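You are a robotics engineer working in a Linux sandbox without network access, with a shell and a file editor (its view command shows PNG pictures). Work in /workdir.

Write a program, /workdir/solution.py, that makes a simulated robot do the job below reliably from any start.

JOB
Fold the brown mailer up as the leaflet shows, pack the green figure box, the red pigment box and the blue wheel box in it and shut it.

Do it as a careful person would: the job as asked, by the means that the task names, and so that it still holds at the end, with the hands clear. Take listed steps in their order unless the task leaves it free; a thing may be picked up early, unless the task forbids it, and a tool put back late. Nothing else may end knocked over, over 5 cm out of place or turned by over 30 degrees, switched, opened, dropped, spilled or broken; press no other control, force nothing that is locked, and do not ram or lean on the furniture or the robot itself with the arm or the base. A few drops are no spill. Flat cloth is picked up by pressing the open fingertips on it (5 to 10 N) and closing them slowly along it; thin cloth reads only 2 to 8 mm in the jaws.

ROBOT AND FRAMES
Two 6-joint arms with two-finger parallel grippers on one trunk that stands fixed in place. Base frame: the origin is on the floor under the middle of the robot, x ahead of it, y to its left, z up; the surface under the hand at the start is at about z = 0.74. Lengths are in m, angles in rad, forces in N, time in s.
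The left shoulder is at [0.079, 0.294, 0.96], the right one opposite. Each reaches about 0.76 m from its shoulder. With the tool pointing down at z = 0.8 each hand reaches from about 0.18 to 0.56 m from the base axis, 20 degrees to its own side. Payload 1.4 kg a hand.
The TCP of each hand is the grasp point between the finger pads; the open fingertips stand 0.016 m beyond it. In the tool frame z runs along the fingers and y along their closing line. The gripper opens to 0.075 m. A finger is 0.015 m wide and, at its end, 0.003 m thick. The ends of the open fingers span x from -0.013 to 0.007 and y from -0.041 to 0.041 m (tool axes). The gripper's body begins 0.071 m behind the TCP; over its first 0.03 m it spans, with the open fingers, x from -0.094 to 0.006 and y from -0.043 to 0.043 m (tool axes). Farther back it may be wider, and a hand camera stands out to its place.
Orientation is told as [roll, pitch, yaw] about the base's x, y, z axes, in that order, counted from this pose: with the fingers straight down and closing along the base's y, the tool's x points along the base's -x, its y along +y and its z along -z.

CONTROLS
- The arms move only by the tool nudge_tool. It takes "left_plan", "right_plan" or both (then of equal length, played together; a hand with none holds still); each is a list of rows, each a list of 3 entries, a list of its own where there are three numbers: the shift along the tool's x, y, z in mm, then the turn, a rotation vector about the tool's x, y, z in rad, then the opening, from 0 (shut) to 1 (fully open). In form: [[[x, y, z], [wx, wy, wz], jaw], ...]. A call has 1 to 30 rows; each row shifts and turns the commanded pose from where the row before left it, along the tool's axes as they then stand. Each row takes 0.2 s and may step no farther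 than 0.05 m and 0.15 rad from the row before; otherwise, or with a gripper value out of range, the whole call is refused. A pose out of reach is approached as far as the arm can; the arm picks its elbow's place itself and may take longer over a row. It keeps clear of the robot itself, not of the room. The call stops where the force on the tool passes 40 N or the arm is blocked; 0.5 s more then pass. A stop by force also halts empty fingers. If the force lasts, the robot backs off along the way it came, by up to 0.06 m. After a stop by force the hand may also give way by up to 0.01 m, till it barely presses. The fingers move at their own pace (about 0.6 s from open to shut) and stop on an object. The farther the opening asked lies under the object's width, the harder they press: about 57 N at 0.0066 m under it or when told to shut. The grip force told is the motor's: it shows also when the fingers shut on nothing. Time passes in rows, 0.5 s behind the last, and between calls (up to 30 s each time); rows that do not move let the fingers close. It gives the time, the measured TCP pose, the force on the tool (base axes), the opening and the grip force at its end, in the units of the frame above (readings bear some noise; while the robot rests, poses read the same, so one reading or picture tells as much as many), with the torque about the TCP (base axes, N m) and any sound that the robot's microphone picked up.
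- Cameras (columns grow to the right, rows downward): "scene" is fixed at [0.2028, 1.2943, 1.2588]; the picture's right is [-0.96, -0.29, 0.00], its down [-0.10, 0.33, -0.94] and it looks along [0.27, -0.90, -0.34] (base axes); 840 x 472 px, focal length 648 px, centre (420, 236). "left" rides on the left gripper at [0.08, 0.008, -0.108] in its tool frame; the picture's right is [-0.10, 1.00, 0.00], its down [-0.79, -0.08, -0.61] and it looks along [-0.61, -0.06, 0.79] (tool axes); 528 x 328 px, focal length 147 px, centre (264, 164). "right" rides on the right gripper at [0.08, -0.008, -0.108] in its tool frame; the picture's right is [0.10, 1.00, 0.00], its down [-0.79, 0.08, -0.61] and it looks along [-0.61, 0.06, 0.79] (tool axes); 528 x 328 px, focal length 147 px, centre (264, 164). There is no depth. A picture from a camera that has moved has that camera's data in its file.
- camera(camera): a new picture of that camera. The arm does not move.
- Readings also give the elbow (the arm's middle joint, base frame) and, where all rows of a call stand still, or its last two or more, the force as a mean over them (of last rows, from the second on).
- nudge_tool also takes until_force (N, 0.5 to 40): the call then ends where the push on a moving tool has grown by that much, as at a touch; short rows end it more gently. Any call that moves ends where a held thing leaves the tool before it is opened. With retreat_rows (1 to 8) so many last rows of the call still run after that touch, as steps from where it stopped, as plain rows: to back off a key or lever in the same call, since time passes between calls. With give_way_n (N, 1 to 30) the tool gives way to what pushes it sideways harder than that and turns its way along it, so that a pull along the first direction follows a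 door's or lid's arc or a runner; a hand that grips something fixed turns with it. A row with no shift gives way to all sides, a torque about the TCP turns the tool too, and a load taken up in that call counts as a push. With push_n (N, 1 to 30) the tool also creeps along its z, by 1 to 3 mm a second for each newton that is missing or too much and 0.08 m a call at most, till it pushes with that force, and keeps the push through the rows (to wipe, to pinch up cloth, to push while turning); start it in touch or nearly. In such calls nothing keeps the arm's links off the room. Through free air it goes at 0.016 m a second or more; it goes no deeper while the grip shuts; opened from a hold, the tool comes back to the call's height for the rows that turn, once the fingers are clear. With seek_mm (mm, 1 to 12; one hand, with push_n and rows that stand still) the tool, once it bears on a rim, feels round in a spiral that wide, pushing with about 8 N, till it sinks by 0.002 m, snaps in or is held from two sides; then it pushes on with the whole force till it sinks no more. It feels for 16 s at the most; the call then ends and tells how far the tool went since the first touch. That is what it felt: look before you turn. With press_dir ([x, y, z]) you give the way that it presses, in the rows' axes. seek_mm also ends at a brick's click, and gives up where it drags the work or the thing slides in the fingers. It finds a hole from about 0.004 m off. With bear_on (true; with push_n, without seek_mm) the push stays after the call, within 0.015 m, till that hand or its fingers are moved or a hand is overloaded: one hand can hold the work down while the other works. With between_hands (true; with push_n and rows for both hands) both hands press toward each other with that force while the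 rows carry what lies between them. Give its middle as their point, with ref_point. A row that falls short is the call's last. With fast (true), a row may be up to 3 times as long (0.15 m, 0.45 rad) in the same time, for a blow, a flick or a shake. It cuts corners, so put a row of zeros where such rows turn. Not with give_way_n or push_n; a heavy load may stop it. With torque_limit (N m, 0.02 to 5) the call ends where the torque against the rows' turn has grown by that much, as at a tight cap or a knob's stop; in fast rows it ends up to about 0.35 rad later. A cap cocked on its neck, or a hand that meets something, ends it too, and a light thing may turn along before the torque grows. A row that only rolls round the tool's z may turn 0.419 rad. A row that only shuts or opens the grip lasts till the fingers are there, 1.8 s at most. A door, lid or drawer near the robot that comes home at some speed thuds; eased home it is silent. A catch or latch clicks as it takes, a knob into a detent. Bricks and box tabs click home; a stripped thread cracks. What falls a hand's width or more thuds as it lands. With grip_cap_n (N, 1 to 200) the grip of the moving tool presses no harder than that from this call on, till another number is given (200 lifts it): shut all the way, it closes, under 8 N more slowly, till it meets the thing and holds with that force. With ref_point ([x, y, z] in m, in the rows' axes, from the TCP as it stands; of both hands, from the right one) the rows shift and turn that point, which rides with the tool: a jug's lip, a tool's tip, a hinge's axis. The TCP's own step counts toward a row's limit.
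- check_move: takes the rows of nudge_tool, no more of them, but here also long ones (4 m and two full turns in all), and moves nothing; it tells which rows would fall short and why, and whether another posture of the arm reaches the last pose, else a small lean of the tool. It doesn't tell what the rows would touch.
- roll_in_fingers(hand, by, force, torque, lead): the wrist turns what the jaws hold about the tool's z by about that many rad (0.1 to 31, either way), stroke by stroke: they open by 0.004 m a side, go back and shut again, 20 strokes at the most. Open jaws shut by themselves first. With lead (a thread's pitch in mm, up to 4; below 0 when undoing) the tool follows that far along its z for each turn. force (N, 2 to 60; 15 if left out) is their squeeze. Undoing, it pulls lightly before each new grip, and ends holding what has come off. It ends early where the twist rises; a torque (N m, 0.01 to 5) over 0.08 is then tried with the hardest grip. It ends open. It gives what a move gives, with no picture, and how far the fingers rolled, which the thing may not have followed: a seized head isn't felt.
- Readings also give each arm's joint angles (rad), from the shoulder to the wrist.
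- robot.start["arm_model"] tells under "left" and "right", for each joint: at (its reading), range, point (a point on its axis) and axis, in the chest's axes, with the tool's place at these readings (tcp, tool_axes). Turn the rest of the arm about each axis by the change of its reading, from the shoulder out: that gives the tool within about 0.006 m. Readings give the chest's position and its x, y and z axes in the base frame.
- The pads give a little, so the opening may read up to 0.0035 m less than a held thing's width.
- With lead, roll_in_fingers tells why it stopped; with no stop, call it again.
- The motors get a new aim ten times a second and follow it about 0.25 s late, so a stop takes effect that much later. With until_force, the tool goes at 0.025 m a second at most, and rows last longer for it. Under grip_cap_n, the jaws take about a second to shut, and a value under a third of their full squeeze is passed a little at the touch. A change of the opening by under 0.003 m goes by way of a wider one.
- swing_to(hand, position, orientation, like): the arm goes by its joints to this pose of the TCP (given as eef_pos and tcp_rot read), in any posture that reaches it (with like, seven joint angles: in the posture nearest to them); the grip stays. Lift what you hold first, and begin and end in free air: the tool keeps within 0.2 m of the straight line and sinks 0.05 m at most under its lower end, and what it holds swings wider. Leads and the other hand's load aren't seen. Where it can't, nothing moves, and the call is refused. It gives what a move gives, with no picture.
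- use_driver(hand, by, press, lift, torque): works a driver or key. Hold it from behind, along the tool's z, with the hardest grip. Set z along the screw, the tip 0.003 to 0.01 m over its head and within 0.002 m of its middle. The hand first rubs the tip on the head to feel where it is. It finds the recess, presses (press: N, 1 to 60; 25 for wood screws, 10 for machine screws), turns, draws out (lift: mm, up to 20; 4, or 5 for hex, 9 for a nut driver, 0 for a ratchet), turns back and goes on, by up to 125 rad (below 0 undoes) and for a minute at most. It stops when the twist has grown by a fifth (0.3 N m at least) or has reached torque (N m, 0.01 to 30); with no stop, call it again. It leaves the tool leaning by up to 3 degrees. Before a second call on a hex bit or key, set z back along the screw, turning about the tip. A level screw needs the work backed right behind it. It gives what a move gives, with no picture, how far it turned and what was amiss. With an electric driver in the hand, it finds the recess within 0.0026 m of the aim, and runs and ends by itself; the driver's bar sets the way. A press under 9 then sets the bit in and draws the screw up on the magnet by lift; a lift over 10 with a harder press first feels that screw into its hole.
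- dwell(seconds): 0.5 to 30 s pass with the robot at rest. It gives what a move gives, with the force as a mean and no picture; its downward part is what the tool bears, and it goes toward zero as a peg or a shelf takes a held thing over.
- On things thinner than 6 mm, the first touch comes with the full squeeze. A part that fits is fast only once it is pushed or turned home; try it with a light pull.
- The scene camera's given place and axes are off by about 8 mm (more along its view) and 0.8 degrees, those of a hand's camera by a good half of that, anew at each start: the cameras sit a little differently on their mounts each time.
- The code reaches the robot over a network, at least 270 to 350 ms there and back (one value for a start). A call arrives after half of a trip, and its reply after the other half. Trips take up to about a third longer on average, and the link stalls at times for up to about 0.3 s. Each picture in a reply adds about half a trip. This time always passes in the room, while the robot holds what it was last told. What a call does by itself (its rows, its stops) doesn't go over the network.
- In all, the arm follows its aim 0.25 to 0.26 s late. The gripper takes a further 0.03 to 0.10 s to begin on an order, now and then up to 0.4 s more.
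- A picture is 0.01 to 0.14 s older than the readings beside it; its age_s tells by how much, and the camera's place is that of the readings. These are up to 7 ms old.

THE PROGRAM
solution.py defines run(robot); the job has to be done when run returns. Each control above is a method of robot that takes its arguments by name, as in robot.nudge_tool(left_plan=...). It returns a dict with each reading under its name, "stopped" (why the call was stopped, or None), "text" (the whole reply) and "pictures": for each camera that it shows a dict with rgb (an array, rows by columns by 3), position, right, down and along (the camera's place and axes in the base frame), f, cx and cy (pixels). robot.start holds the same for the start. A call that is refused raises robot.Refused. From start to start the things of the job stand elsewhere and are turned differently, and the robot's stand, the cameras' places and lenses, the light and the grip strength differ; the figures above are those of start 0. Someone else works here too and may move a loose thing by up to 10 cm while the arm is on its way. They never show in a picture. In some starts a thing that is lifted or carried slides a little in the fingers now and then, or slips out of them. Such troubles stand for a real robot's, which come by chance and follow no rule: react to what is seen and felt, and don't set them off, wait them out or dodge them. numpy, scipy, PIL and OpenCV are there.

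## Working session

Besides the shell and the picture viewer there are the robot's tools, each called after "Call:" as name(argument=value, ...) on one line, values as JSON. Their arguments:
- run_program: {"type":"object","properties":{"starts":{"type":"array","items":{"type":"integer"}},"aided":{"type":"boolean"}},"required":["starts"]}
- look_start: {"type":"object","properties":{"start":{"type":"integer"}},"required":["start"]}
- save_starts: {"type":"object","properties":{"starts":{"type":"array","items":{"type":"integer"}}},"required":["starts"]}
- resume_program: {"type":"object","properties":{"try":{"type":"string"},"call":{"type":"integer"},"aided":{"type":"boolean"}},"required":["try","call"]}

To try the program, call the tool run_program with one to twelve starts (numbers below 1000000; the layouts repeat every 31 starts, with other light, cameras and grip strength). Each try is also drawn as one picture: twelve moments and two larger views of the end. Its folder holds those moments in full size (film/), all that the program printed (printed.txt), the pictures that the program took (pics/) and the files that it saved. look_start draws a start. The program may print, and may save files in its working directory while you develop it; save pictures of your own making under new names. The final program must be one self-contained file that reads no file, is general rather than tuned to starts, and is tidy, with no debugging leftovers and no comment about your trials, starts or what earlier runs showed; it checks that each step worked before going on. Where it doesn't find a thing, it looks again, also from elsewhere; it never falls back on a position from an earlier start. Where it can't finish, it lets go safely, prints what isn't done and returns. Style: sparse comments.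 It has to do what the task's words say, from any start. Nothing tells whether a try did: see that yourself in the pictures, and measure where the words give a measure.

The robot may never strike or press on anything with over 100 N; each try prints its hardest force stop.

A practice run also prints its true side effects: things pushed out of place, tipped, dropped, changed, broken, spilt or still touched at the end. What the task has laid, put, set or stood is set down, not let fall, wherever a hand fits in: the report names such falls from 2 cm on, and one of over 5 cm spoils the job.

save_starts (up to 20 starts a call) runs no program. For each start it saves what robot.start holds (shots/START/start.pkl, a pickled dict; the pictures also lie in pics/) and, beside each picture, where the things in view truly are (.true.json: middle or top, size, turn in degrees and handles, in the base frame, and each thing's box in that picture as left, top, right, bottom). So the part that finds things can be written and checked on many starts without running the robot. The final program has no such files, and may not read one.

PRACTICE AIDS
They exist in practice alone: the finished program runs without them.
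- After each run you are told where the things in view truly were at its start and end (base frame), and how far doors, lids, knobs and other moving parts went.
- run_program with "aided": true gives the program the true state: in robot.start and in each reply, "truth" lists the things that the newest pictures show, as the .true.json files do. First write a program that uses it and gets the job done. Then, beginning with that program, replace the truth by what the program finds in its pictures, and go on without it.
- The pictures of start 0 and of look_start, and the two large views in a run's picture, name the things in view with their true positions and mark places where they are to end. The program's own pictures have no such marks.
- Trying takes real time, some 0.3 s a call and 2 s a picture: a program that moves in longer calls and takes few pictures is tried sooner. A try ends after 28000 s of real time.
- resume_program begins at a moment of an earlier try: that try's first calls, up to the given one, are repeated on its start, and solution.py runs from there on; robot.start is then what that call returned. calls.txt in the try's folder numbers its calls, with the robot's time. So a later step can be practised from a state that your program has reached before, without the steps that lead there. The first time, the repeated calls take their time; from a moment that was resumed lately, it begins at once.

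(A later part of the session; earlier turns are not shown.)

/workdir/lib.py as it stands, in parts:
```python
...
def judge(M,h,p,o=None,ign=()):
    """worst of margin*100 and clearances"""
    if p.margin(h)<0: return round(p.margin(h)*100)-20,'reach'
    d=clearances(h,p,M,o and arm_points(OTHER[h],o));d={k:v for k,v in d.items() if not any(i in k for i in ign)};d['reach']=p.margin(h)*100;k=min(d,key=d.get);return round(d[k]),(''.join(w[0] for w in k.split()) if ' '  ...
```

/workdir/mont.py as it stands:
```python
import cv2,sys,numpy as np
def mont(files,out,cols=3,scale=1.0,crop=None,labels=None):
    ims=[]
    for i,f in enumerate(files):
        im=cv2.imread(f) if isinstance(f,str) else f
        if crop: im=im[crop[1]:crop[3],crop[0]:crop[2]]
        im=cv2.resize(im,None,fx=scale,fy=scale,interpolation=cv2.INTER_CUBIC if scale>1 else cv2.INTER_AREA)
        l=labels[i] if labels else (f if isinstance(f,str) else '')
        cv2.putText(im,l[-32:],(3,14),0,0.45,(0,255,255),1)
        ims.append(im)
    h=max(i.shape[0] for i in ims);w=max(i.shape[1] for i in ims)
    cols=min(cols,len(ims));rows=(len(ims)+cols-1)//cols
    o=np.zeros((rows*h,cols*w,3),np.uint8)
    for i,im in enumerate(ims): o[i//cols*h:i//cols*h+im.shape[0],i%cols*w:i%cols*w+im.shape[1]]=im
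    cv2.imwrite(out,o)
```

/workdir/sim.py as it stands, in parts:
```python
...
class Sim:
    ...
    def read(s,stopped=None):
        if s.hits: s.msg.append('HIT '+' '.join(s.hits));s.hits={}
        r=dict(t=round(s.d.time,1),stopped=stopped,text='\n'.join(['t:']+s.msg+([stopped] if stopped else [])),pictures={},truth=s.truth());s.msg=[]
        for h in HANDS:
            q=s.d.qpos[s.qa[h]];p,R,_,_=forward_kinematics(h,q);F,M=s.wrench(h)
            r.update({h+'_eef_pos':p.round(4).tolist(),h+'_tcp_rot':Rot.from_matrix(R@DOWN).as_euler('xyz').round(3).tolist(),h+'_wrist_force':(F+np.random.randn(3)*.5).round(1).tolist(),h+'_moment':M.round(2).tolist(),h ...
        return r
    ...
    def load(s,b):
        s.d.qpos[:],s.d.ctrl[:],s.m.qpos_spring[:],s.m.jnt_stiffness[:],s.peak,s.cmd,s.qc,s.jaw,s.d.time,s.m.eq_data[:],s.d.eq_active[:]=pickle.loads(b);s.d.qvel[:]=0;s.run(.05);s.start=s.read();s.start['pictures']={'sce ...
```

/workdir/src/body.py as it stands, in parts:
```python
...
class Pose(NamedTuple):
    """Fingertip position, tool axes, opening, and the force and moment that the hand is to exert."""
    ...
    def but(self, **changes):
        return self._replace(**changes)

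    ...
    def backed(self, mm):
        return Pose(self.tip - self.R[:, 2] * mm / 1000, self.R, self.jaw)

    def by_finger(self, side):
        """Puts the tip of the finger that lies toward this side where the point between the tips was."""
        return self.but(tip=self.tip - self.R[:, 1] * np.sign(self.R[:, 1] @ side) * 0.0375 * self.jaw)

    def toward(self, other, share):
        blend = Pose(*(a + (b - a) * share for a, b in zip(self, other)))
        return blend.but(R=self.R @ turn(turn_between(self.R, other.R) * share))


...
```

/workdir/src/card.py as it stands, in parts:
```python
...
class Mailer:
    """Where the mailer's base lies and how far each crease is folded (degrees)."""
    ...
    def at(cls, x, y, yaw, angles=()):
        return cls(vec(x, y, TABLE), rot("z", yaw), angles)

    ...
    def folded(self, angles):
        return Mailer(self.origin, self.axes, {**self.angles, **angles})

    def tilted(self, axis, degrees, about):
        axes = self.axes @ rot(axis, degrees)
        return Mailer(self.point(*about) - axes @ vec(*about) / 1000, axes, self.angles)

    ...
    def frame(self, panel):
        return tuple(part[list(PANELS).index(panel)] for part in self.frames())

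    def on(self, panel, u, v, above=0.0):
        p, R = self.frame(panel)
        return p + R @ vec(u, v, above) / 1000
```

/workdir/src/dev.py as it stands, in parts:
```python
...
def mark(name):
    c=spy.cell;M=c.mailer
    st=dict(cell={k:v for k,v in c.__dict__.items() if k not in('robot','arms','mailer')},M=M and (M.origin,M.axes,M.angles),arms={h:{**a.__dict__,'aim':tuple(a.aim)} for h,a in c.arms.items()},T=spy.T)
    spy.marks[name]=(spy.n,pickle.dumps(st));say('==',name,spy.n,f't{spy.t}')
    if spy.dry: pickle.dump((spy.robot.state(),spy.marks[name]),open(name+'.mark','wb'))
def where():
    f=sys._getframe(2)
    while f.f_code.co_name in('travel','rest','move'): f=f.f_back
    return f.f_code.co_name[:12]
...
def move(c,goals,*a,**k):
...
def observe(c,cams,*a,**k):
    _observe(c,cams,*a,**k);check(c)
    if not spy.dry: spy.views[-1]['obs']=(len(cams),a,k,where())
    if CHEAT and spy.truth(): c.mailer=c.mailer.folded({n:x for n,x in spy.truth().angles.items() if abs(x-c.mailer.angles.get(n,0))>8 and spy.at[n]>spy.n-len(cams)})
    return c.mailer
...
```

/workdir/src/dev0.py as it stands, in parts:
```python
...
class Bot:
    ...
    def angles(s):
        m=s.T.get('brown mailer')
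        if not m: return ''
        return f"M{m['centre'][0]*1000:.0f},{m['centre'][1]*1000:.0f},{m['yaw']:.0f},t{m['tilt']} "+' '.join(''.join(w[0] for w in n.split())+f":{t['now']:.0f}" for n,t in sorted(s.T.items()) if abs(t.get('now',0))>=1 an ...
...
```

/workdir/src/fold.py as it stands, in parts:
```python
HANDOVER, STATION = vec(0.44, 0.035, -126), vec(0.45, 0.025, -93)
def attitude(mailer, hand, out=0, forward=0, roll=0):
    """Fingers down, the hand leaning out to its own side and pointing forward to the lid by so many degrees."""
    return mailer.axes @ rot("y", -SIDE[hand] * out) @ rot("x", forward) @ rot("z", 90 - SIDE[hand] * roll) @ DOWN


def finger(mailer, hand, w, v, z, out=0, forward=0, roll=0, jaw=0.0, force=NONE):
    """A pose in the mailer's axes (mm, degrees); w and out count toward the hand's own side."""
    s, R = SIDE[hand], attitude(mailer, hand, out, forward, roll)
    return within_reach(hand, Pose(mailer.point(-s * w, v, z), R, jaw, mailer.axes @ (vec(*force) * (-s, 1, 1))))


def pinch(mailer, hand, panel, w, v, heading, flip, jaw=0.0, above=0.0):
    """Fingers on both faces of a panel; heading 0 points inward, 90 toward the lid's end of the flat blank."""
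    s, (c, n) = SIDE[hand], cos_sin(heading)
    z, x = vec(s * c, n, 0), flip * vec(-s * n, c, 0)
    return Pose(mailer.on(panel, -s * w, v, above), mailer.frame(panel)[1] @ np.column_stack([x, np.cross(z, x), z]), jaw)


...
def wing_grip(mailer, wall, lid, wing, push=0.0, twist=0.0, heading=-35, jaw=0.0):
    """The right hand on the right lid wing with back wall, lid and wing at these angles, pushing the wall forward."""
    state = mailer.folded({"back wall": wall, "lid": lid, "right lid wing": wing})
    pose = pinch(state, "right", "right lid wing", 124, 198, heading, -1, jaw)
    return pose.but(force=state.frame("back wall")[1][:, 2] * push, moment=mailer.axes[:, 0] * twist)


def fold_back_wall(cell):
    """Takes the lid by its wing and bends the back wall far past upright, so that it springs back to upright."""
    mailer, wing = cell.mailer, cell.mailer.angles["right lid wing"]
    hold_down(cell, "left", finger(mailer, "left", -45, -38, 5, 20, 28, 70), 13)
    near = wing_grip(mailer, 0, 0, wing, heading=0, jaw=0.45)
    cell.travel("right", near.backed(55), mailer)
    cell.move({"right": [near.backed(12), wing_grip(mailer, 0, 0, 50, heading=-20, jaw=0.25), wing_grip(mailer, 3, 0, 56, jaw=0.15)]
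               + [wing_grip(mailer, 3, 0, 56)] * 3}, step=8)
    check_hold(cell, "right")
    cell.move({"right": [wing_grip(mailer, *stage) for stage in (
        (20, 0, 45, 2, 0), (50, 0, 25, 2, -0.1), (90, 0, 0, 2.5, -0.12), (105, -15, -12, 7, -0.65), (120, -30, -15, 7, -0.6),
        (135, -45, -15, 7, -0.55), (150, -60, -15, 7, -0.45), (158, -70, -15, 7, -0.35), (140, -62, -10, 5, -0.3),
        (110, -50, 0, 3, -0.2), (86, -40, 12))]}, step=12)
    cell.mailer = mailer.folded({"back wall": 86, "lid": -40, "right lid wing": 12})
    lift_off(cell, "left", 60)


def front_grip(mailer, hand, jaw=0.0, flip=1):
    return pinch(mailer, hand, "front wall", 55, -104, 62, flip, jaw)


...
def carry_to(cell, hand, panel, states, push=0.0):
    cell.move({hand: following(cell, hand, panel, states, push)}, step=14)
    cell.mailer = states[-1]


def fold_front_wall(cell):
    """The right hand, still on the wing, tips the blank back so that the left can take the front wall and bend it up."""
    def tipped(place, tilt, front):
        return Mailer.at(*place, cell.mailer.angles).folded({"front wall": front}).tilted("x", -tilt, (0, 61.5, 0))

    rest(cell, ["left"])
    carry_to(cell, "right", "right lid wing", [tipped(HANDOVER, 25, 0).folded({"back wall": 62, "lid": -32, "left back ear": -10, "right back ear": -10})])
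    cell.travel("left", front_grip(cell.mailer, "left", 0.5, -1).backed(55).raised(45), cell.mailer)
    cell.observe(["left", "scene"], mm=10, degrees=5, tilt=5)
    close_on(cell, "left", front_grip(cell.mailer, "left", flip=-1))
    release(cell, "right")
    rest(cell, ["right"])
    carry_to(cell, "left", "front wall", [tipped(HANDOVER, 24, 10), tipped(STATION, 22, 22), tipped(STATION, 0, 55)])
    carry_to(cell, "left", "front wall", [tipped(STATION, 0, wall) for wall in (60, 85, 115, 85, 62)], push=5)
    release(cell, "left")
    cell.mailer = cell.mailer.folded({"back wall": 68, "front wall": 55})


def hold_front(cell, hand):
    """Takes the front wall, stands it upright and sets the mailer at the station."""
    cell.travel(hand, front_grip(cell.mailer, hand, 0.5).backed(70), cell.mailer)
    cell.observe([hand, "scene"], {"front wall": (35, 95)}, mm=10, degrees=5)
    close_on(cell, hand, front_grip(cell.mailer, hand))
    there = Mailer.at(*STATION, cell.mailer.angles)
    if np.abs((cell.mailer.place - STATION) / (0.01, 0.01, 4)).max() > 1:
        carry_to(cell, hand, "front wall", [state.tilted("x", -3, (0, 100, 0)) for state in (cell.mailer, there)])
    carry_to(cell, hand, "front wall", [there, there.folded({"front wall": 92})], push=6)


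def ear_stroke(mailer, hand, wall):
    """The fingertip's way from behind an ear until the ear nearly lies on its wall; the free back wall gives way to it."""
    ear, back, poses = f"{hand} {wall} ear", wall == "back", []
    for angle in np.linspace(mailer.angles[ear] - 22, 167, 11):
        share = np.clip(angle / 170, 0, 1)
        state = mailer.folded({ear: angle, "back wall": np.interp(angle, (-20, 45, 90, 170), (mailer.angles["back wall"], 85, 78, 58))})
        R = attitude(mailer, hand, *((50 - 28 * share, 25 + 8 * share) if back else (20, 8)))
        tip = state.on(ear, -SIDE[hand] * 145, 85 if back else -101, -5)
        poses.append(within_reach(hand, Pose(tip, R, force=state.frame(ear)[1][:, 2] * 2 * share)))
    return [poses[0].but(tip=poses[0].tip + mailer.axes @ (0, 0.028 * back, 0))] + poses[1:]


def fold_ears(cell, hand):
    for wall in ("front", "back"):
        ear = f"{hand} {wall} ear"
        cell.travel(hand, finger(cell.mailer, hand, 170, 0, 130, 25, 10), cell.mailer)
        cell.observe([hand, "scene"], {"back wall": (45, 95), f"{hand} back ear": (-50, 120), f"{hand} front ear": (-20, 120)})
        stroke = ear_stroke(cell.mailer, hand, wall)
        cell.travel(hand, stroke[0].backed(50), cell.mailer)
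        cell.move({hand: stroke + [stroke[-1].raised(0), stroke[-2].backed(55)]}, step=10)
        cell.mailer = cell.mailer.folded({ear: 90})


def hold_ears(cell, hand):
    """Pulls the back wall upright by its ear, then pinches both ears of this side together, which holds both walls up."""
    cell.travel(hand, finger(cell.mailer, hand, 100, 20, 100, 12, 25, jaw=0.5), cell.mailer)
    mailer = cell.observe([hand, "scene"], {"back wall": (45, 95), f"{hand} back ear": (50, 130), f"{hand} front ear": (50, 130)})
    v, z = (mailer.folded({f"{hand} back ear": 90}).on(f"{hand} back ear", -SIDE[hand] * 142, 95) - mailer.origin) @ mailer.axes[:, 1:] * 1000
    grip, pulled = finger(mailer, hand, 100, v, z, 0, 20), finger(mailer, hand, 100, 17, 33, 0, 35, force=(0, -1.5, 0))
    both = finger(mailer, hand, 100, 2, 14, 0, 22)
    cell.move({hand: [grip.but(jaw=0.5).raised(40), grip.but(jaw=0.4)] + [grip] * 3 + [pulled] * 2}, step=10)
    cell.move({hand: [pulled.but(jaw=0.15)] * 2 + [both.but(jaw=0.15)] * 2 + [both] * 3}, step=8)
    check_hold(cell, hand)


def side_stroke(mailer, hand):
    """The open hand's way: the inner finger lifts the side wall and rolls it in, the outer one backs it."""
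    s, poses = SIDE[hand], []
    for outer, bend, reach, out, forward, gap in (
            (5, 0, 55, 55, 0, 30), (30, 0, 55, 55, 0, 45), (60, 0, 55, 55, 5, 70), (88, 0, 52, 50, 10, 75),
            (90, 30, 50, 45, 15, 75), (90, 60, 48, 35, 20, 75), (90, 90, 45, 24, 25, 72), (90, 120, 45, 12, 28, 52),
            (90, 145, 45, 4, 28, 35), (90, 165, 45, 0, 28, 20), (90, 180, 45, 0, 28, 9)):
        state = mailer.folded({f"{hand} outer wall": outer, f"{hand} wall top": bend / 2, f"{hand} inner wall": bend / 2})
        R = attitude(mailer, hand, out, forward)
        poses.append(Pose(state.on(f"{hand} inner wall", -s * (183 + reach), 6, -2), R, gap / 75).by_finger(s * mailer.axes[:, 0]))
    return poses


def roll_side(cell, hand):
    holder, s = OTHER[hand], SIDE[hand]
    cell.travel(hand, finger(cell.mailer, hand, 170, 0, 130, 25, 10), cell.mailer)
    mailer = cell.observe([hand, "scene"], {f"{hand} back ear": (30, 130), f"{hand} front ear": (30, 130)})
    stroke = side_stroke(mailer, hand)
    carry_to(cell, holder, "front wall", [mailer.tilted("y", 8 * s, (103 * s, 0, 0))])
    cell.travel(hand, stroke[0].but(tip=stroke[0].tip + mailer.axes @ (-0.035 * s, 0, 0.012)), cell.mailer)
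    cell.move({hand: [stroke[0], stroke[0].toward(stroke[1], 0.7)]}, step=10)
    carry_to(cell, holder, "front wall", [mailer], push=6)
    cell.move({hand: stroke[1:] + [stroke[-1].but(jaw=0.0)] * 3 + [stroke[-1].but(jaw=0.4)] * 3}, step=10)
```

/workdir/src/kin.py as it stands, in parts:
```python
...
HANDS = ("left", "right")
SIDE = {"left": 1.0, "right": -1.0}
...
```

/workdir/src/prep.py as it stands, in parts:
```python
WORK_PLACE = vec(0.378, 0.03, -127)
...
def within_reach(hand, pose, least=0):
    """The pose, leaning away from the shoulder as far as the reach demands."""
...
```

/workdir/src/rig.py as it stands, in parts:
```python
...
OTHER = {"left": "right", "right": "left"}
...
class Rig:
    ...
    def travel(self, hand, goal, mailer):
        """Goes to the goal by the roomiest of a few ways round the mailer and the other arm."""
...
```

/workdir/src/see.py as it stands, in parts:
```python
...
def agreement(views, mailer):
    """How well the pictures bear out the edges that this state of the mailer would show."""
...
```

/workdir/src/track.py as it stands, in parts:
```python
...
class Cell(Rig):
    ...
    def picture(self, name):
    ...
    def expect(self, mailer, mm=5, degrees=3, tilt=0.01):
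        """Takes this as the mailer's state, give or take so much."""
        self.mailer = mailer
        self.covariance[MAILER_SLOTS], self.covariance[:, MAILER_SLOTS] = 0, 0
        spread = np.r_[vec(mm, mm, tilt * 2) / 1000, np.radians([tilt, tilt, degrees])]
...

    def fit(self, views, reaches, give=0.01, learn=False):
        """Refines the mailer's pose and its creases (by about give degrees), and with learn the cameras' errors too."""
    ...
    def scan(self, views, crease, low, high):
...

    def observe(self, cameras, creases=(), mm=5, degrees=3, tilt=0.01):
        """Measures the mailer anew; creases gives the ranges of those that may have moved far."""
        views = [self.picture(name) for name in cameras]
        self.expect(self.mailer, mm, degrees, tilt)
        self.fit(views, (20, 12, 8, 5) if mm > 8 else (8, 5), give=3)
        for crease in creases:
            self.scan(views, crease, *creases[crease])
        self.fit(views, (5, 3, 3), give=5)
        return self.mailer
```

```bash
cd /workdir && python - <<'E'
s=open('src/fold.py').read()
s=s.replace('''(140, -62, -10, 5, -0.3),
        (110, -50, 0, 3, -0.2), (86, -40, 12))]}, step=12)''','''(140, -52, -10, 4, -0.2),
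        (110, -15, -10, 2, 0), (88, 25, -10, 0, 0.15), (84, 4, 8))]}, step=12)''').replace('"back wall": 86, "lid": -40, "right lid wing": 12','"back wall": 84, "lid": 4, "right lid wing": 8')
s=s.replace('"back wall": 62, "lid": -32,','"back wall": 62, "lid": 0,').replace('"back wall": 68, "front wall": 55','"back wall": 82, "lid": 4, "front wall": 50').replace("(60, 85, 115, 85, 62)","(60, 85, 102, 85, 60)")
a=s.index('def ear_stroke');b=s.index('def fold_ears')
s=s[:a]+'''def ear_stroke(mailer, hand, wall):
    """The fingertip's way from behind an ear until the ear nearly lies on its wall; the free back wall gives way to it."""
    ear, poses = f"{hand} {wall} ear", []
    stages = {"back": ((-75, 84, 55, 12), (-20, 88, 55, 25), (45, 90, 50, 38), (90, 86, 42, 40), (125, 78, 22, 40), (167, 68, 10, 40)),
              "front": ((-30, 90, 35, 30), (90, 90, 30, 28), (167, 90, 22, 20))}[wall]
    for angle in np.linspace(mailer.angles[ear] - (50 if wall == "back" else 25), 167, 12):
        upright, out, forward = (np.interp(angle, np.transpose(stages)[0], column) for column in np.transpose(stages)[1:])
        state = mailer.folded({ear: angle, wall + " wall": upright})
        tip = state.on(ear, -SIDE[hand] * 145, 85 if wall == "back" else -101, -5)
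        poses.append(Pose(tip, attitude(mailer, hand, out, forward), force=state.frame(ear)[1][:, 2] * max(angle, 0) / 80))
    return [within_reach(hand, pose) for pose in poses]


'''+s[b:]
s=s.replace("finger(cell.mailer, hand, 170, 0, 130, 25, 10)","finger(cell.mailer, hand, 180, -10, 120, 28, 15)")
a=s.index('def hold_ears')
s=s[:a]+'''def side_stroke(mailer, hand):
    """The open hand's way: the inner finger lifts the side wall and rolls it in, the outer one backs it."""
    s, inner, poses = SIDE[hand], f"{hand} inner wall", []
    for outer, top, bend, reach, out, forward, gap, push in (
            (12, 0, 0, 52, 45, 0, 10, 0), (35, 0, 0, 52, 48, 5, 40, 1), (60, 3, 3, 52, 50, 10, 70, 1), (88, 6, 6, 52, 50, 20, 75, 1.5),
            (90, 25, 10, 50, 45, 25, 75, 2.5), (90, 48, 15, 48, 35, 30, 75, 3), (90, 68, 22, 45, 24, 33, 75, 3),
            (90, 82, 38, 45, 12, 34, 60, 3), (90, 90, 55, 45, 4, 34, 40, 2), (90, 90, 72, 45, 0, 34, 22, 0), (90, 75, 100, 43, 0, 34, 10, 0)):
        state = mailer.folded({f"{hand} outer wall": outer, f"{hand} wall top": top, inner: bend})
        pose = Pose(state.on(inner, -s * (183 + reach), 0, -2), attitude(mailer, hand, out, forward), gap / 75, state.frame(inner)[1][:, 2] * push)
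        poses.append(pose.by_finger(s * mailer.axes[:, 0]))
    return poses


def roll_side(cell, hand):
    holder, s = OTHER[hand], SIDE[hand]
    cell.travel(hand, finger(cell.mailer, hand, 180, -10, 120, 28, 15), cell.mailer)
    mailer = cell.observe([hand, "scene"], {f"{hand} back ear": (30, 130), f"{hand} front ear": (30, 130)})
    stroke = side_stroke(mailer, hand)
    cell.travel(hand, stroke[0].but(tip=stroke[0].tip + mailer.axes @ (-0.04 * s, 0, 0.02)), mailer)
    carry_to(cell, holder, "base", [mailer.tilted("y", 12 * s, (103 * s, 0, 0))])
    cell.move({hand: [stroke[0], stroke[0].toward(stroke[1], 0.6)]}, step=10)
    carry_to(cell, holder, "base", [mailer], push=6)
    mark("u")
    cell.move({hand: stroke[1:] + [stroke[-1].but(jaw=0.0)] * 3 + [stroke[-1].but(jaw=0.4)] * 2}, step=10)
'''
s=s.replace('{"front wall": 92}','{"front wall": 90}')
open('src/fold.py','w').write(s)
E
cat > /tmp/t.py <<'E'
exec(open('/workdir/lib.py').read())
M=Mailer.at(*WORK_PLACE);H=finger(M, "left", -45, -38, 5, 20, 28, 70)
print([judge(M.folded({'back wall':w,'lid':l,'right lid wing':g}),'right',wing_grip(M,w,l,g),H,['lid']) for w,l,g in ((140,-52,-10),(110,-15,-10),(88,25,-10),(84,4,8))],judge(M.folded({'back wall':88,'lid':25}),'left',H,None,['table']))
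S=Mailer.at(*STATION).folded({'front wall':90,'back wall':84,'lid':4,'right lid wing':8})
for hd in (62,50,40,30):
    T=Mailer.at(*HANDOVER).folded({'back wall':62}).tilted('x',-25,(0,61.5,0));U=S.folded({'front wall':22}).tilted('x',-22,(0,61.5,0))
    print(hd,[judge(X,'left',pinch(X,'left','front wall',55,-104,hd,-1).backed(b),None,['front']) for X,b in [(T,55),(T,0),(U,0)]+[(S.folded({'front wall':f}),0) for f in (55,95,105)]])
for h in HANDS: print(' side',*[judge(S,h,p,front_grip(S,OTHER[h]),[h+' back ear',h+' front ear']) for p in side_stroke(S,h)])
E
python /tmp/t.py
```

```text
[(27, 'oa'), (39, 'tf'), (34, 'reach'), (39, 'tf')] (21, 'tf')
62 [(41, 'reach'), (40, 'base'), (26, 'reach'), (23, 'reach'), (23, 'llw'), (-10, 'llw')]
50 [(29, 'reach'), (31, 'table'), (33, 'reach'), (9, 'table'), (31, 'reach'), (15, 'llw')]
40 [(28, 'reach'), (14, 'low'), (14, 'low'), (-8, 'table'), (14, 'table'), (8, 'table')]
30 [(-29, 'reach'), (0, 'low'), (0, 'low'), (-24, 'table'), (-5, 'table'), (-11, 'table')]
 side (18, 'table') (44, 'table') (52, 'llw') (32, 'llw') (27, 'llw') (27, 'llw') (31, 'llw') (30, 'fw') (23, 'fw') (22, 'fw') (22, 'fw')
 side (18, 'table') (44, 'table') (47, 'rlw') (27, 'rlw') (22, 'rlw') (21, 'rlw') (23, 'rlw') (23, 'rlw') (23, 'fw') (22, 'fw') (22, 'fw')
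```

```bash
cd /workdir && sed -i 's/55, -104, 62, flip, jaw/55, -104, 59 + 3 * flip, flip, jaw/; s/tipped(STATION, 0, 55)\])/tipped(STATION, 0, 58)])/' src/fold.py && ./x 'spy.quiet=1;fold_back_wall(c);mark("b");fold_front_wall(c);mark("f");hold_front(c,"left");mark("h");fold_ears(c,"right");mark("e");spy.quiet=0;roll_side(c,"right")' -r 039_start21:w -s roll_side
```

```text
resume 039_start21 172
```

Call:
resume_program(try="039_start21", call=172, aided=true)

```text
start 21: the program ran to its end; ended at 439 s after 15 calls; force stops 0; side effects: mailer right dust is still touched; picture: runs/051_start21/film.png
truly, at the start (base frame, m): brown mailer middle [0.433, 0.253, 0.741], turned -86.0 degrees; green figure box middle [0.36, -0.09, 0.748], turned -18.0 degrees; brown mailer inside top [0.437, 0.253, 0.743], turned -86.0 degrees; red pigment box middle [0.724, -0.081, 0.748], turned 67.0 degrees; blue wheel box middle [0.598, -0.004, 0.748], turned -85.0 degrees; brown mailer front wall middle [0.335, 0.246, 0.741], turned to 0.0 degrees (shut 90.0, open 0.0); brown mailer left front ear middle [0.327, 0.373, 0.741], turned to -0.0 degrees (shut 90.0, open 0.0); brown mailer right front ear middle [0.346, 0.118, 0.741], turned to -0.0 degrees (shut 90.0, open 0.0); brown mailer left outer wall middle [0.423, 0.392, 0.741], turned to 0.0 degrees (shut 90.0, open 0.0); brown mailer right outer wall middle [0.443, 0.113, 0.741], turned to 0.0 degrees (shut 90.0, open 0.0); brown mailer left wall top middle [0.42, 0.432, 0.741], turned to 0.0 degrees (shut 90.0, open 0.0); brown mailer back wall middle [0.531, 0.26, 0.741], turned to -0.0 degrees (shut 90.0, open 0.0); brown mailer right wall top middle [0.446, 0.073, 0.741], turned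 to 0.0 degrees (shut 90.0, open 0.0); brown mailer right inner wall middle [0.449, 0.034, 0.741], turned to 0.0 degrees (shut 90.0, open 0.0); brown mailer left inner wall middle [0.417, 0.471, 0.741], turned to 0.0 degrees (shut 90.0, open 0.0); brown mailer left back ear middle [0.52, 0.387, 0.741], turned to 0.0 degrees (shut 90.0, open 0.0)
truly, at the end (base frame, m): brown mailer middle [0.449, 0.038, 0.755], turned -127.0 degrees; green figure box middle [0.351, -0.327, 0.748], turned 0.0 degrees; brown mailer inside top [0.453, 0.036, 0.755], turned -127.0 degrees; red pigment box middle [0.57, -0.326, 0.748], turned 0.0 degrees; blue wheel box middle [0.459, -0.326, 0.748], turned -2.0 degrees; brown mailer right lid wing middle [0.505, -0.154, 0.829], turned to 7.2 degrees (shut 90.0, open 0.0); brown mailer left front ear middle [0.451, 0.197, 0.776], turned to -0.1 degrees (shut 90.0, open 0.0); brown mailer front wall middle [0.373, 0.096, 0.776], turned to 0.9 degrees (shut 90.0, open 0.0); brown mailer right back ear middle [0.442, -0.116, 0.764], turned to -4.3 degrees (shut 90.0, open 0.0); brown mailer lid middle [0.579, -0.06, 0.826], turned to -5.8 degrees (shut 90.0, open 0.0); brown mailer left outer wall middle [0.534, 0.15, 0.755], turned to 0.0 degrees (shut 90.0, open 0.0); brown mailer tuck flap middle [0.638, -0.105, 0.881], turned to 0.1 degrees (shut 90.0, open 0.0); brown mailer left wall top middle [0.558, 0.181, 0.755], turned to 0.1 degrees (shut 90.0, open 0.0); brown mailer back wall middle [0.519, -0.015, 0.766], turned to 54.4 degrees (shut 90.0, open 0.0); brown mailer right outer wall middle [0.365, -0.073, 0.755], turned to 0.2 degrees (shut 90.0, open 0.0); brown mailer right wall top middle [0.341, -0.105, 0.755], turned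 to -0.0 degrees (shut 90.0, open 0.0)
truly, parts that move: brown mailer front wall turns from 90 (shut) to 0 (open) degrees: 0 at the start, 0 to 1.3 on the way, 0.9 at the end; brown mailer left front ear turns from 90 (shut) to 0 (open) degrees: -0 at the start, -0.1 to 0.1 on the way, -0.1 at the end; brown mailer right front ear turns from 90 (shut) to 0 (open) degrees: -0 at the start, -0 to -0 on the way, -0 at the end; brown mailer left outer wall turns from 90 (shut) to 0 (open) degrees: 0 at the start, 0 to 0.1 on the way, 0 at the end; brown mailer right outer wall turns from 90 (shut) to 0 (open) degrees: 0 at the start, 0 to 0.4 on the way, 0.2 at the end; brown mailer left wall top turns from 90 (shut) to 0 (open) degrees: 0 at the start, 0 to 0.2 on the way, 0.1 at the end; brown mailer back wall turns from 90 (shut) to 0 (open) degrees: -0 at the start, -0 to 145 on the way, 54.4 at the end; brown mailer right wall top turns from 90 (shut) to 0 (open) degrees: 0 at the start, 0 to 0 on the way, -0 at the end
```

```bash
cd /workdir && ./lg 45
```

```text
# runs/051_start21
start rlw:34 M:381,29,-124,0
fold_back_wa R111,195,35 e1,-2,1 F0,-0,0 g2.1 rlw:57
fold_back_wa R123,67,138 e-1,-0,-0 F1,-1,-0 g2.1 bw:88 lbe:-23 rbe:-8 rlw:10 M:385,31,-121,0
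== b 180 t419.5
carry_to R95,205,90 e-1,-4,3 F0,-3,-0 g2.1 bw:55 lbe:-4 rbe:-4 l:-5 rlw:7 M:449,39,-127,13
 est-true 0.7,8.1,0.6 bw+8 rbe-4 s0.80
TROUBLE the left hand has no hold of the card ['main:1211', 'fold_front_wall:1049']
== end 187 t439.1
```

```bash
cd /workdir && python - <<'E'
s=open('src/fold.py').read()
s=s.replace('''(158, -70, -15, 7, -0.35), (140, -52, -10, 4, -0.2),
        (110, -15, -10, 2, 0), (88, 25, -10, 0, 0.15), (84, 4, 8))]}, step=12)''','''(160, -72, -15, 7, -0.35))]}, step=12)
    cell.move({"right": [wing_grip(mailer, *stage) for stage in ((140, -52, -10, 4, -0.2), (110, -15, -10, 2, 0), (86, 32, -10, 0, 0.15))]}, step=12)
    cell.move({"right": wing_grip(mailer, 84, 4, 8)}, step=12)''')
s=s.replace('''    carry_to(cell, "right", "right lid wing", [tipped(HANDOVER, 25, 0).folded({"back wall": 62, "lid": 0, "left back ear": -10, "right back ear": -10})])''','''    options = [tipped(HANDOVER, tilt, 0).folded({"back wall": 33 + tilt, "lid": 0, "left back ear": -8, "right back ear": -8}) for tilt in (25, 17, 9)]
    carry_to(cell, "right", "right lid wing", options[:1])''').replace("mm=10, degrees=5, tilt=5)","mm=10, degrees=5, tilt=5, options=options)")
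open('src/fold.py','w').write(s)
s=open('src/track.py').read()
a=s.index('    def observe')
s=s[:a]+'''    def observe(self, cameras, creases=(), mm=5, degrees=3, tilt=0.01, options=()):
        """Measures the mailer anew, from the best of the options; creases gives the ranges of those that may have moved far."""
        views, fits = [self.picture(name) for name in cameras], []
        for option in options or [self.mailer]:
            self.expect(option, mm, degrees, tilt)
            self.fit(views, (20, 12, 8, 5) if mm > 8 else (8, 5), give=3)
            fits.append(self.mailer)
        self.mailer = max(fits, key=lambda mailer: agreement(views, mailer))
        for crease in creases:
            self.scan(views, crease, *creases[crease])
        self.fit(views, (5, 3, 3), give=5)
        return self.mailer
'''
open('src/track.py','w').write(s)
s=open('src/dev.py').read()
s=s.replace("spy.views[-1]['obs']=(len(cams),a,k,where())","spy.views[-1]['obs']=(len(cams),a,{n:[m.__dict__ for m in x] if n=='options' else x for n,x in k.items()},where())")
open('src/dev.py','w').write(s)
E
./x 'spy.quiet=1;fold_back_wall(c);mark("b");fold_front_wall(c);mark("f");hold_front(c,"left");mark("h");fold_ears(c,"right");mark("e");spy.quiet=0;roll_side(c,"right")' -r 039_start21:w -s roll_side
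```

```text
resume 039_start21 172
```

Call:
resume_program(try="039_start21", call=172, aided=true)

```text
start 21: the program ran to its end; ended at 545 s after 63 calls; force stops 0; side effects: mailer front is still touched; picture: runs/052_start21/film.png
truly, at the start (base frame, m): brown mailer middle [0.433, 0.253, 0.741], turned -86.0 degrees; green figure box middle [0.36, -0.09, 0.748], turned -18.0 degrees; brown mailer inside top [0.437, 0.253, 0.743], turned -86.0 degrees; red pigment box middle [0.724, -0.081, 0.748], turned 67.0 degrees; blue wheel box middle [0.598, -0.004, 0.748], turned -85.0 degrees; brown mailer front wall middle [0.335, 0.246, 0.741], turned to 0.0 degrees (shut 90.0, open 0.0); brown mailer left front ear middle [0.327, 0.373, 0.741], turned to -0.0 degrees (shut 90.0, open 0.0); brown mailer right front ear middle [0.346, 0.118, 0.741], turned to -0.0 degrees (shut 90.0, open 0.0); brown mailer left outer wall middle [0.423, 0.392, 0.741], turned to 0.0 degrees (shut 90.0, open 0.0); brown mailer right outer wall middle [0.443, 0.113, 0.741], turned to 0.0 degrees (shut 90.0, open 0.0); brown mailer left wall top middle [0.42, 0.432, 0.741], turned to 0.0 degrees (shut 90.0, open 0.0); brown mailer back wall middle [0.531, 0.26, 0.741], turned to -0.0 degrees (shut 90.0, open 0.0); brown mailer right wall top middle [0.446, 0.073, 0.741], turned to 0.0 degrees (shut 90.0, open 0.0); brown mailer right inner wall middle [0.449, 0.034, 0.741], turned to 0.0 degrees (shut 90.0, open 0.0); brown mailer left inner wall middle [0.417, 0.471, 0.741], turned to 0.0 degrees (shut 90.0, open 0.0); brown mailer left back ear middle [0.52, 0.387, 0.741], turned to 0.0 degrees (shut 90.0, open 0.0)
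truly, at the end (base frame, m): brown mailer middle [0.454, 0.02, 0.741], turned -92.0 degrees; green figure box middle [0.351, -0.327, 0.748], turned 0.0 degrees; brown mailer inside top [0.458, 0.02, 0.743], turned -92.0 degrees; red pigment box middle [0.57, -0.326, 0.748], turned 0.0 degrees; blue wheel box middle [0.459, -0.326, 0.748], turned -2.0 degrees; brown mailer right inner wall middle [0.45, -0.076, 0.78], turned to 102.7 degrees (shut 90.0, open 0.0); brown mailer right outer wall middle [0.45, -0.083, 0.778], turned to 89.7 degrees (shut 90.0, open 0.0); brown mailer right wall top middle [0.45, -0.08, 0.815], turned to 76.6 degrees (shut 90.0, open 0.0); brown mailer right front ear middle [0.416, -0.078, 0.777], turned to 89.6 degrees (shut 90.0, open 0.0); brown mailer left front ear middle [0.398, 0.15, 0.777], turned to 0.0 degrees (shut 90.0, open 0.0); brown mailer front wall middle [0.392, 0.023, 0.778], turned to 89.0 degrees (shut 90.0, open 0.0); brown mailer right back ear middle [0.532, -0.111, 0.77], turned to -7.8 degrees (shut 90.0, open 0.0); brown mailer left outer wall middle [0.46, 0.16, 0.742], turned to 0.6 degrees (shut 90.0, open 0.0); brown mailer back wall middle [0.535, 0.017, 0.773], turned to 58.8 degrees (shut 90.0, open 0.0); brown mailer left wall top middle [0.462, 0.2, 0.742], turned to 1.1 degrees (shut 90.0, open 0.0); brown mailer right lid wing middle [0.579, -0.104, 0.856], turned to 8.0 degrees (shut 90.0, open 0.0)
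truly, parts that move: brown mailer front wall turns from 90 (shut) to 0 (open) degrees: 0 at the start, 0 to 89.9 on the way, 89 at the end; brown mailer left front ear turns from 90 (shut) to 0 (open) degrees: -0 at the start, -0 to 0.1 on the way, 0 at the end; brown mailer right front ear turns from 90 (shut) to 0 (open) degrees: -0 at the start, -0 to 168.4 on the way, 89.6 at the end; brown mailer left outer wall turns from 90 (shut) to 0 (open) degrees: 0 at the start, 0 to 2.4 on the way, 0.6 at the end; brown mailer right outer wall turns from 90 (shut) to 0 (open) degrees: 0 at the start, 0 to 90.4 on the way, 89.7 at the end; brown mailer left wall top turns from 90 (shut) to 0 (open) degrees: 0 at the start, 0 to 5.9 on the way, 1.1 at the end; brown mailer back wall turns from 90 (shut) to 0 (open) degrees: -0 at the start, -0 to 149.7 on the way, 58.8 at the end; brown mailer right wall top turns from 90 (shut) to 0 (open) degrees: 0 at the start, 0 to 98.3 on the way, 76.6 at the end
```

```bash
cd /workdir && ./lg 45
```

```text
# runs/052_start21
start rlw:34 M:381,29,-124,0
fold_back_wa R110,195,35 e-0,-1,0 F0,-1,-0 g2.1 rlw:56
fold_back_wa R123,9,101 e0,6,11 F16,4,20 g2.1 bw:150 rbe:-34 l:-61 rlw:-11 M:383,31,-121,0
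fold_back_wa R125,32,133 e1,-9,0 F2,0,-1 g2.1 bw:101 rbe:-24 l:16
fold_back_wa R125,68,137 e1,1,-1 F1,-1,0 g2.1 bw:85 l:5 rlw:10 M:385,30,-121,0
== b 181 t421.4
carry_to R96,211,81 e0,-4,2 F0,-3,0 g2.1 bw:58 rbe:-4 l:-2 rlw:8 M:451,38,-127,23
 est-true -0.4,6.6,0.5 s0.92
close_on L-54,-106,3 e1,-2,-1 F0,-1,0 g2.4 fw:4 M:451,38,-127,21
release R180,150,145 e1,-3,0 F0,-1,0 g34 lbe:-10
carry_to L14,-80,-5 e-2,6,19 F0,-1,2 g2.4 fw:46 lbe:-4 M:465,10,-95,6
carry_to L-53,-79,43 e2,3,5 F-0,-1,6 g2.4 fw:58 lbe:-10 rbe:-12 M:456,19,-94,1
release L-85,-107,79 e1,-2,1 F1,1,-1 g34 fw:46
== f 193 t457.1
 est-true 1.9,7.7,1.0 fw+10 bw+3 s0.94
carry_to L-55,-67,44 e-2,2,-0 F-1,-1,4 g2.1 fw:89 bw:64 lbe:-12 M:453,19,-93,0
== h 200 t477.5
 est-true 0.0,4.3,0.4 rbe-3 s0.95
fold_ears R83,-56,88 e-0,-1,1 F-0,2,-1 rfe:92 M:451,18,-94,0
 est-true 0.1,4.6,0.6 s0.95
fold_ears R76,4,75 e-1,-1,2 F-0,1,-0 bw:48 lbe:-5 rbe:-5 M:453,20,-92,0
== e 212 t509.2
 est-true -0.3,6.5,0.1 lwt+3 rbe+35 s0.84
carry_to L-67,-62,59 e-2,1,6 F1,-0,4 g2.1 low:2 lwt:6 bw:50 lbe:-7 M:452,22,-93,10
roll_side R234,-1,-47 e0,-1,0 F1,1,-0 g10 rbe:-13
roll_side R233,1,-25 e1,1,-0 F2,2,-1 g28 row:7 rwt:4 riw:4
carry_to L-50,-60,34 e-3,3,1 F-1,-0,5 g2.1 row:23 lwt:1 bw:55 rwt:8 riw:8 rbe:-8 M:453,21,-93,0
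== u 220 t524.0
roll_side R226,1,61 e0,1,0 F1,1,-1 g40 row:29
roll_side R187,1,91 e-1,1,0 F2,2,-0 g70 row:57
roll_side R120,-2,106 e-2,-2,1 F1,2,-0 g74 row:89 rwt:7
roll_side R97,-2,98 e-3,-2,2 F1,1,0 g74 bw:58 rwt:23 riw:14
roll_side R84,-2,83 e-3,-2,2 F1,1,1 g74 rwt:50
roll_side R86,-2,60 e0,-2,-4 F0,-0,2 g74 row:86 rwt:89 riw:12
roll_side R84,4,51 e-2,4,2 F-1,0,2 g60 rwt:79 riw:42
roll_side R89,2,40 e0,2,2 F-1,0,1 g41 rfe:90 row:89 rwt:98 riw:47
roll_side R94,1,37 e2,1,5 F2,-2,3 g23 riw:64
roll_side R97,2,39 e1,2,5 F3,-1,4 g13 rfe:92 rwt:71 riw:102
roll_side R100,3,39 e4,3,5 F1,-0,-0 g8.4 rfe:90 rwt:74 riw:106
roll_side R100,3,39 e4,3,5 F1,0,1 g8.4 
roll_side R99,3,39 e4,3,5 F0,0,1 g8.4 
roll_side R99,3,39 e3,3,5 F-2,1,-1 g29 rwt:76 riw:103
roll_side R99,3,39 e3,3,5 F-0,0,0 g29 
== end 235 t544.9
```

```bash
cd /workdir && ./x 'M=c.mailer;h="right"
def A(): spy.camera(camera="right");say({short(n):round(a,1) for n,a in spy.truth().angles.items() if abs(a)>60})
release(c,h,60);p=finger(M,h,100,0,76,0,30);c.move({h:[p.raised(15)]*3+[p]},step=6)
for f in (5,10,16): c.move({h:p.but(force=vec(0,0,-f))});A()
c.move({h:[p,p.raised(20)]});A();release(c,"left");A();spy.dwell(seconds=10);A()' -r 052_start21:end
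```

```text
resume 052_start21 235
```

Call:
resume_program(try="052_start21", call=235, aided=true)

```text
start 21: the program ran to its end; ended at 572 s after 14 calls; force stops 0; side effects: none; picture: runs/053_start21/film.png
truly, at the start (base frame, m): brown mailer middle [0.433, 0.253, 0.741], turned -86.0 degrees; green figure box middle [0.36, -0.09, 0.748], turned -18.0 degrees; brown mailer inside top [0.437, 0.253, 0.743], turned -86.0 degrees; red pigment box middle [0.724, -0.081, 0.748], turned 67.0 degrees; blue wheel box middle [0.598, -0.004, 0.748], turned -85.0 degrees; brown mailer front wall middle [0.335, 0.246, 0.741], turned to 0.0 degrees (shut 90.0, open 0.0); brown mailer left front ear middle [0.327, 0.373, 0.741], turned to -0.0 degrees (shut 90.0, open 0.0); brown mailer right front ear middle [0.346, 0.118, 0.741], turned to -0.0 degrees (shut 90.0, open 0.0); brown mailer left outer wall middle [0.423, 0.392, 0.741], turned to 0.0 degrees (shut 90.0, open 0.0); brown mailer right outer wall middle [0.443, 0.113, 0.741], turned to 0.0 degrees (shut 90.0, open 0.0); brown mailer left wall top middle [0.42, 0.432, 0.741], turned to 0.0 degrees (shut 90.0, open 0.0); brown mailer back wall middle [0.531, 0.26, 0.741], turned to -0.0 degrees (shut 90.0, open 0.0); brown mailer right wall top middle [0.446, 0.073, 0.741], turned to 0.0 degrees (shut 90.0, open 0.0); brown mailer right inner wall middle [0.449, 0.034, 0.741], turned to 0.0 degrees (shut 90.0, open 0.0); brown mailer left inner wall middle [0.417, 0.471, 0.741], turned to 0.0 degrees (shut 90.0, open 0.0); brown mailer left back ear middle [0.52, 0.387, 0.741], turned to 0.0 degrees (shut 90.0, open 0.0)
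truly, at the end (base frame, m): brown mailer middle [0.454, 0.02, 0.742], turned -92.0 degrees; green figure box middle [0.351, -0.327, 0.748], turned 0.0 degrees; brown mailer inside top [0.458, 0.02, 0.743], turned -92.0 degrees; red pigment box middle [0.57, -0.326, 0.748], turned 0.0 degrees; blue wheel box middle [0.459, -0.326, 0.748], turned -2.0 degrees; brown mailer right wall top middle [0.45, -0.08, 0.814], turned to 93.8 degrees (shut 90.0, open 0.0); brown mailer right inner wall middle [0.45, -0.076, 0.778], turned to 85.7 degrees (shut 90.0, open 0.0); brown mailer right outer wall middle [0.45, -0.083, 0.778], turned to 89.6 degrees (shut 90.0, open 0.0); brown mailer right front ear middle [0.413, -0.078, 0.779], turned to 89.5 degrees (shut 90.0, open 0.0); brown mailer left front ear middle [0.395, 0.15, 0.777], turned to 0.0 degrees (shut 90.0, open 0.0); brown mailer front wall middle [0.39, 0.023, 0.778], turned to 84.8 degrees (shut 90.0, open 0.0); brown mailer right back ear middle [0.532, -0.111, 0.77], turned to -7.9 degrees (shut 90.0, open 0.0); brown mailer left outer wall middle [0.46, 0.16, 0.742], turned to 0.6 degrees (shut 90.0, open 0.0); brown mailer right lid wing middle [0.579, -0.104, 0.856], turned to 8.0 degrees (shut 90.0, open 0.0); brown mailer back wall middle [0.535, 0.017, 0.773], turned to 58.8 degrees (shut 90.0, open 0.0); brown mailer left wall top middle [0.462, 0.2, 0.742], turned to 1.0 degrees (shut 90.0, open 0.0)
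truly, parts that move: brown mailer front wall turns from 90 (shut) to 0 (open) degrees: 0 at the start, 0 to 89.9 on the way, 84.8 at the end; brown mailer left front ear turns from 90 (shut) to 0 (open) degrees: -0 at the start, -0 to 0.1 on the way, 0 at the end; brown mailer right front ear turns from 90 (shut) to 0 (open) degrees: -0 at the start, -0 to 89.6 on the way, 89.5 at the end; brown mailer left outer wall turns from 90 (shut) to 0 (open) degrees: 0 at the start, 0 to 2.4 on the way, 0.6 at the end; brown mailer right outer wall turns from 90 (shut) to 0 (open) degrees: 0 at the start, 0 to 90.4 on the way, 89.6 at the end; brown mailer left wall top turns from 90 (shut) to 0 (open) degrees: 0 at the start, 0 to 5.9 on the way, 1 at the end; brown mailer back wall turns from 90 (shut) to 0 (open) degrees: -0 at the start, -0 to 149.7 on the way, 58.8 at the end; brown mailer right wall top turns from 90 (shut) to 0 (open) degrees: 0 at the start, 0 to 98.3 on the way, 93.8 at the end
```

```bash
cd /workdir && ./lg 45; python - <<'E'
import pickle
for r in ('052','053'):
  for n,x,_ in pickle.load(open(f'/workdir/runs/{r}_start21/calls.pkl','rb')):
    if 'click' in str(x) or x.get('sound'): print(r,n,x.get('sound'),[l for l in x['text'].split('\n') if 'click' in l])
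print([k for k in x if k!='truth'])
E
```

```text
# runs/053_start21
start fw:89 rfe:90 row:90 bw:59 rwt:76 riw:103 lbe:-8 rbe:-8 l:-3 rlw:8 M:454,20,-92,0
release R96,-33,84 e0,0,1 F-1,2,-1 g34 
 TXT heard: click, click
main R99,0,80 e-1,0,4 F-0,-1,3 rwt:81 riw:99
main R98,0,81 e-2,0,5 F-1,-0,7 
{'fw': 89.1, 'rfe': 89.6, 'row': 89.7, 'rwt': 80.6, 'riw': 98.8}
main R97,1,81 e-3,1,5 F0,-0,14 rwt:85 riw:94
{'fw': 89.1, 'rfe': 89.6, 'row': 89.7, 'rwt': 85.3, 'riw': 94.1}
main R96,1,80 e-4,1,4 F-0,-2,19 rwt:95 riw:86
{'fw': 89.1, 'rfe': 89.6, 'row': 89.8, 'rwt': 94.8, 'riw': 85.5}
main R101,-2,92 e1,-2,-4 F-0,0,-2 
{'fw': 89.1, 'rfe': 89.5, 'row': 89.6, 'rwt': 93.8, 'riw': 85.6}
release L-80,-64,93 e-0,-1,1 F0,-0,-1 g34 fw:85
{'fw': 84.8, 'rfe': 89.5, 'row': 89.6, 'rwt': 93.8, 'riw': 85.7}
{'fw': 84.8, 'rfe': 89.5, 'row': 89.6, 'rwt': 93.8, 'riw': 85.7}
== end 249 t571.8
053 237 None ['heard: click, click']
['stopped', 'text', 't', 'left_eef_pos', 'left_tcp_rot', 'left_wrist_force', 'left_mean force', 'left_moment', 'left_finger_gap', 'left_finger_force', 'left_joint angles', 'left_elbow', 'right_eef_pos', 'right_tcp_rot', 'right_wrist_force', 'right_mean force', 'right_moment', 'right_finger_gap', 'right_finger_force', 'right_joint angles', 'right_elbow', 'chest position', 'chest axes']
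```

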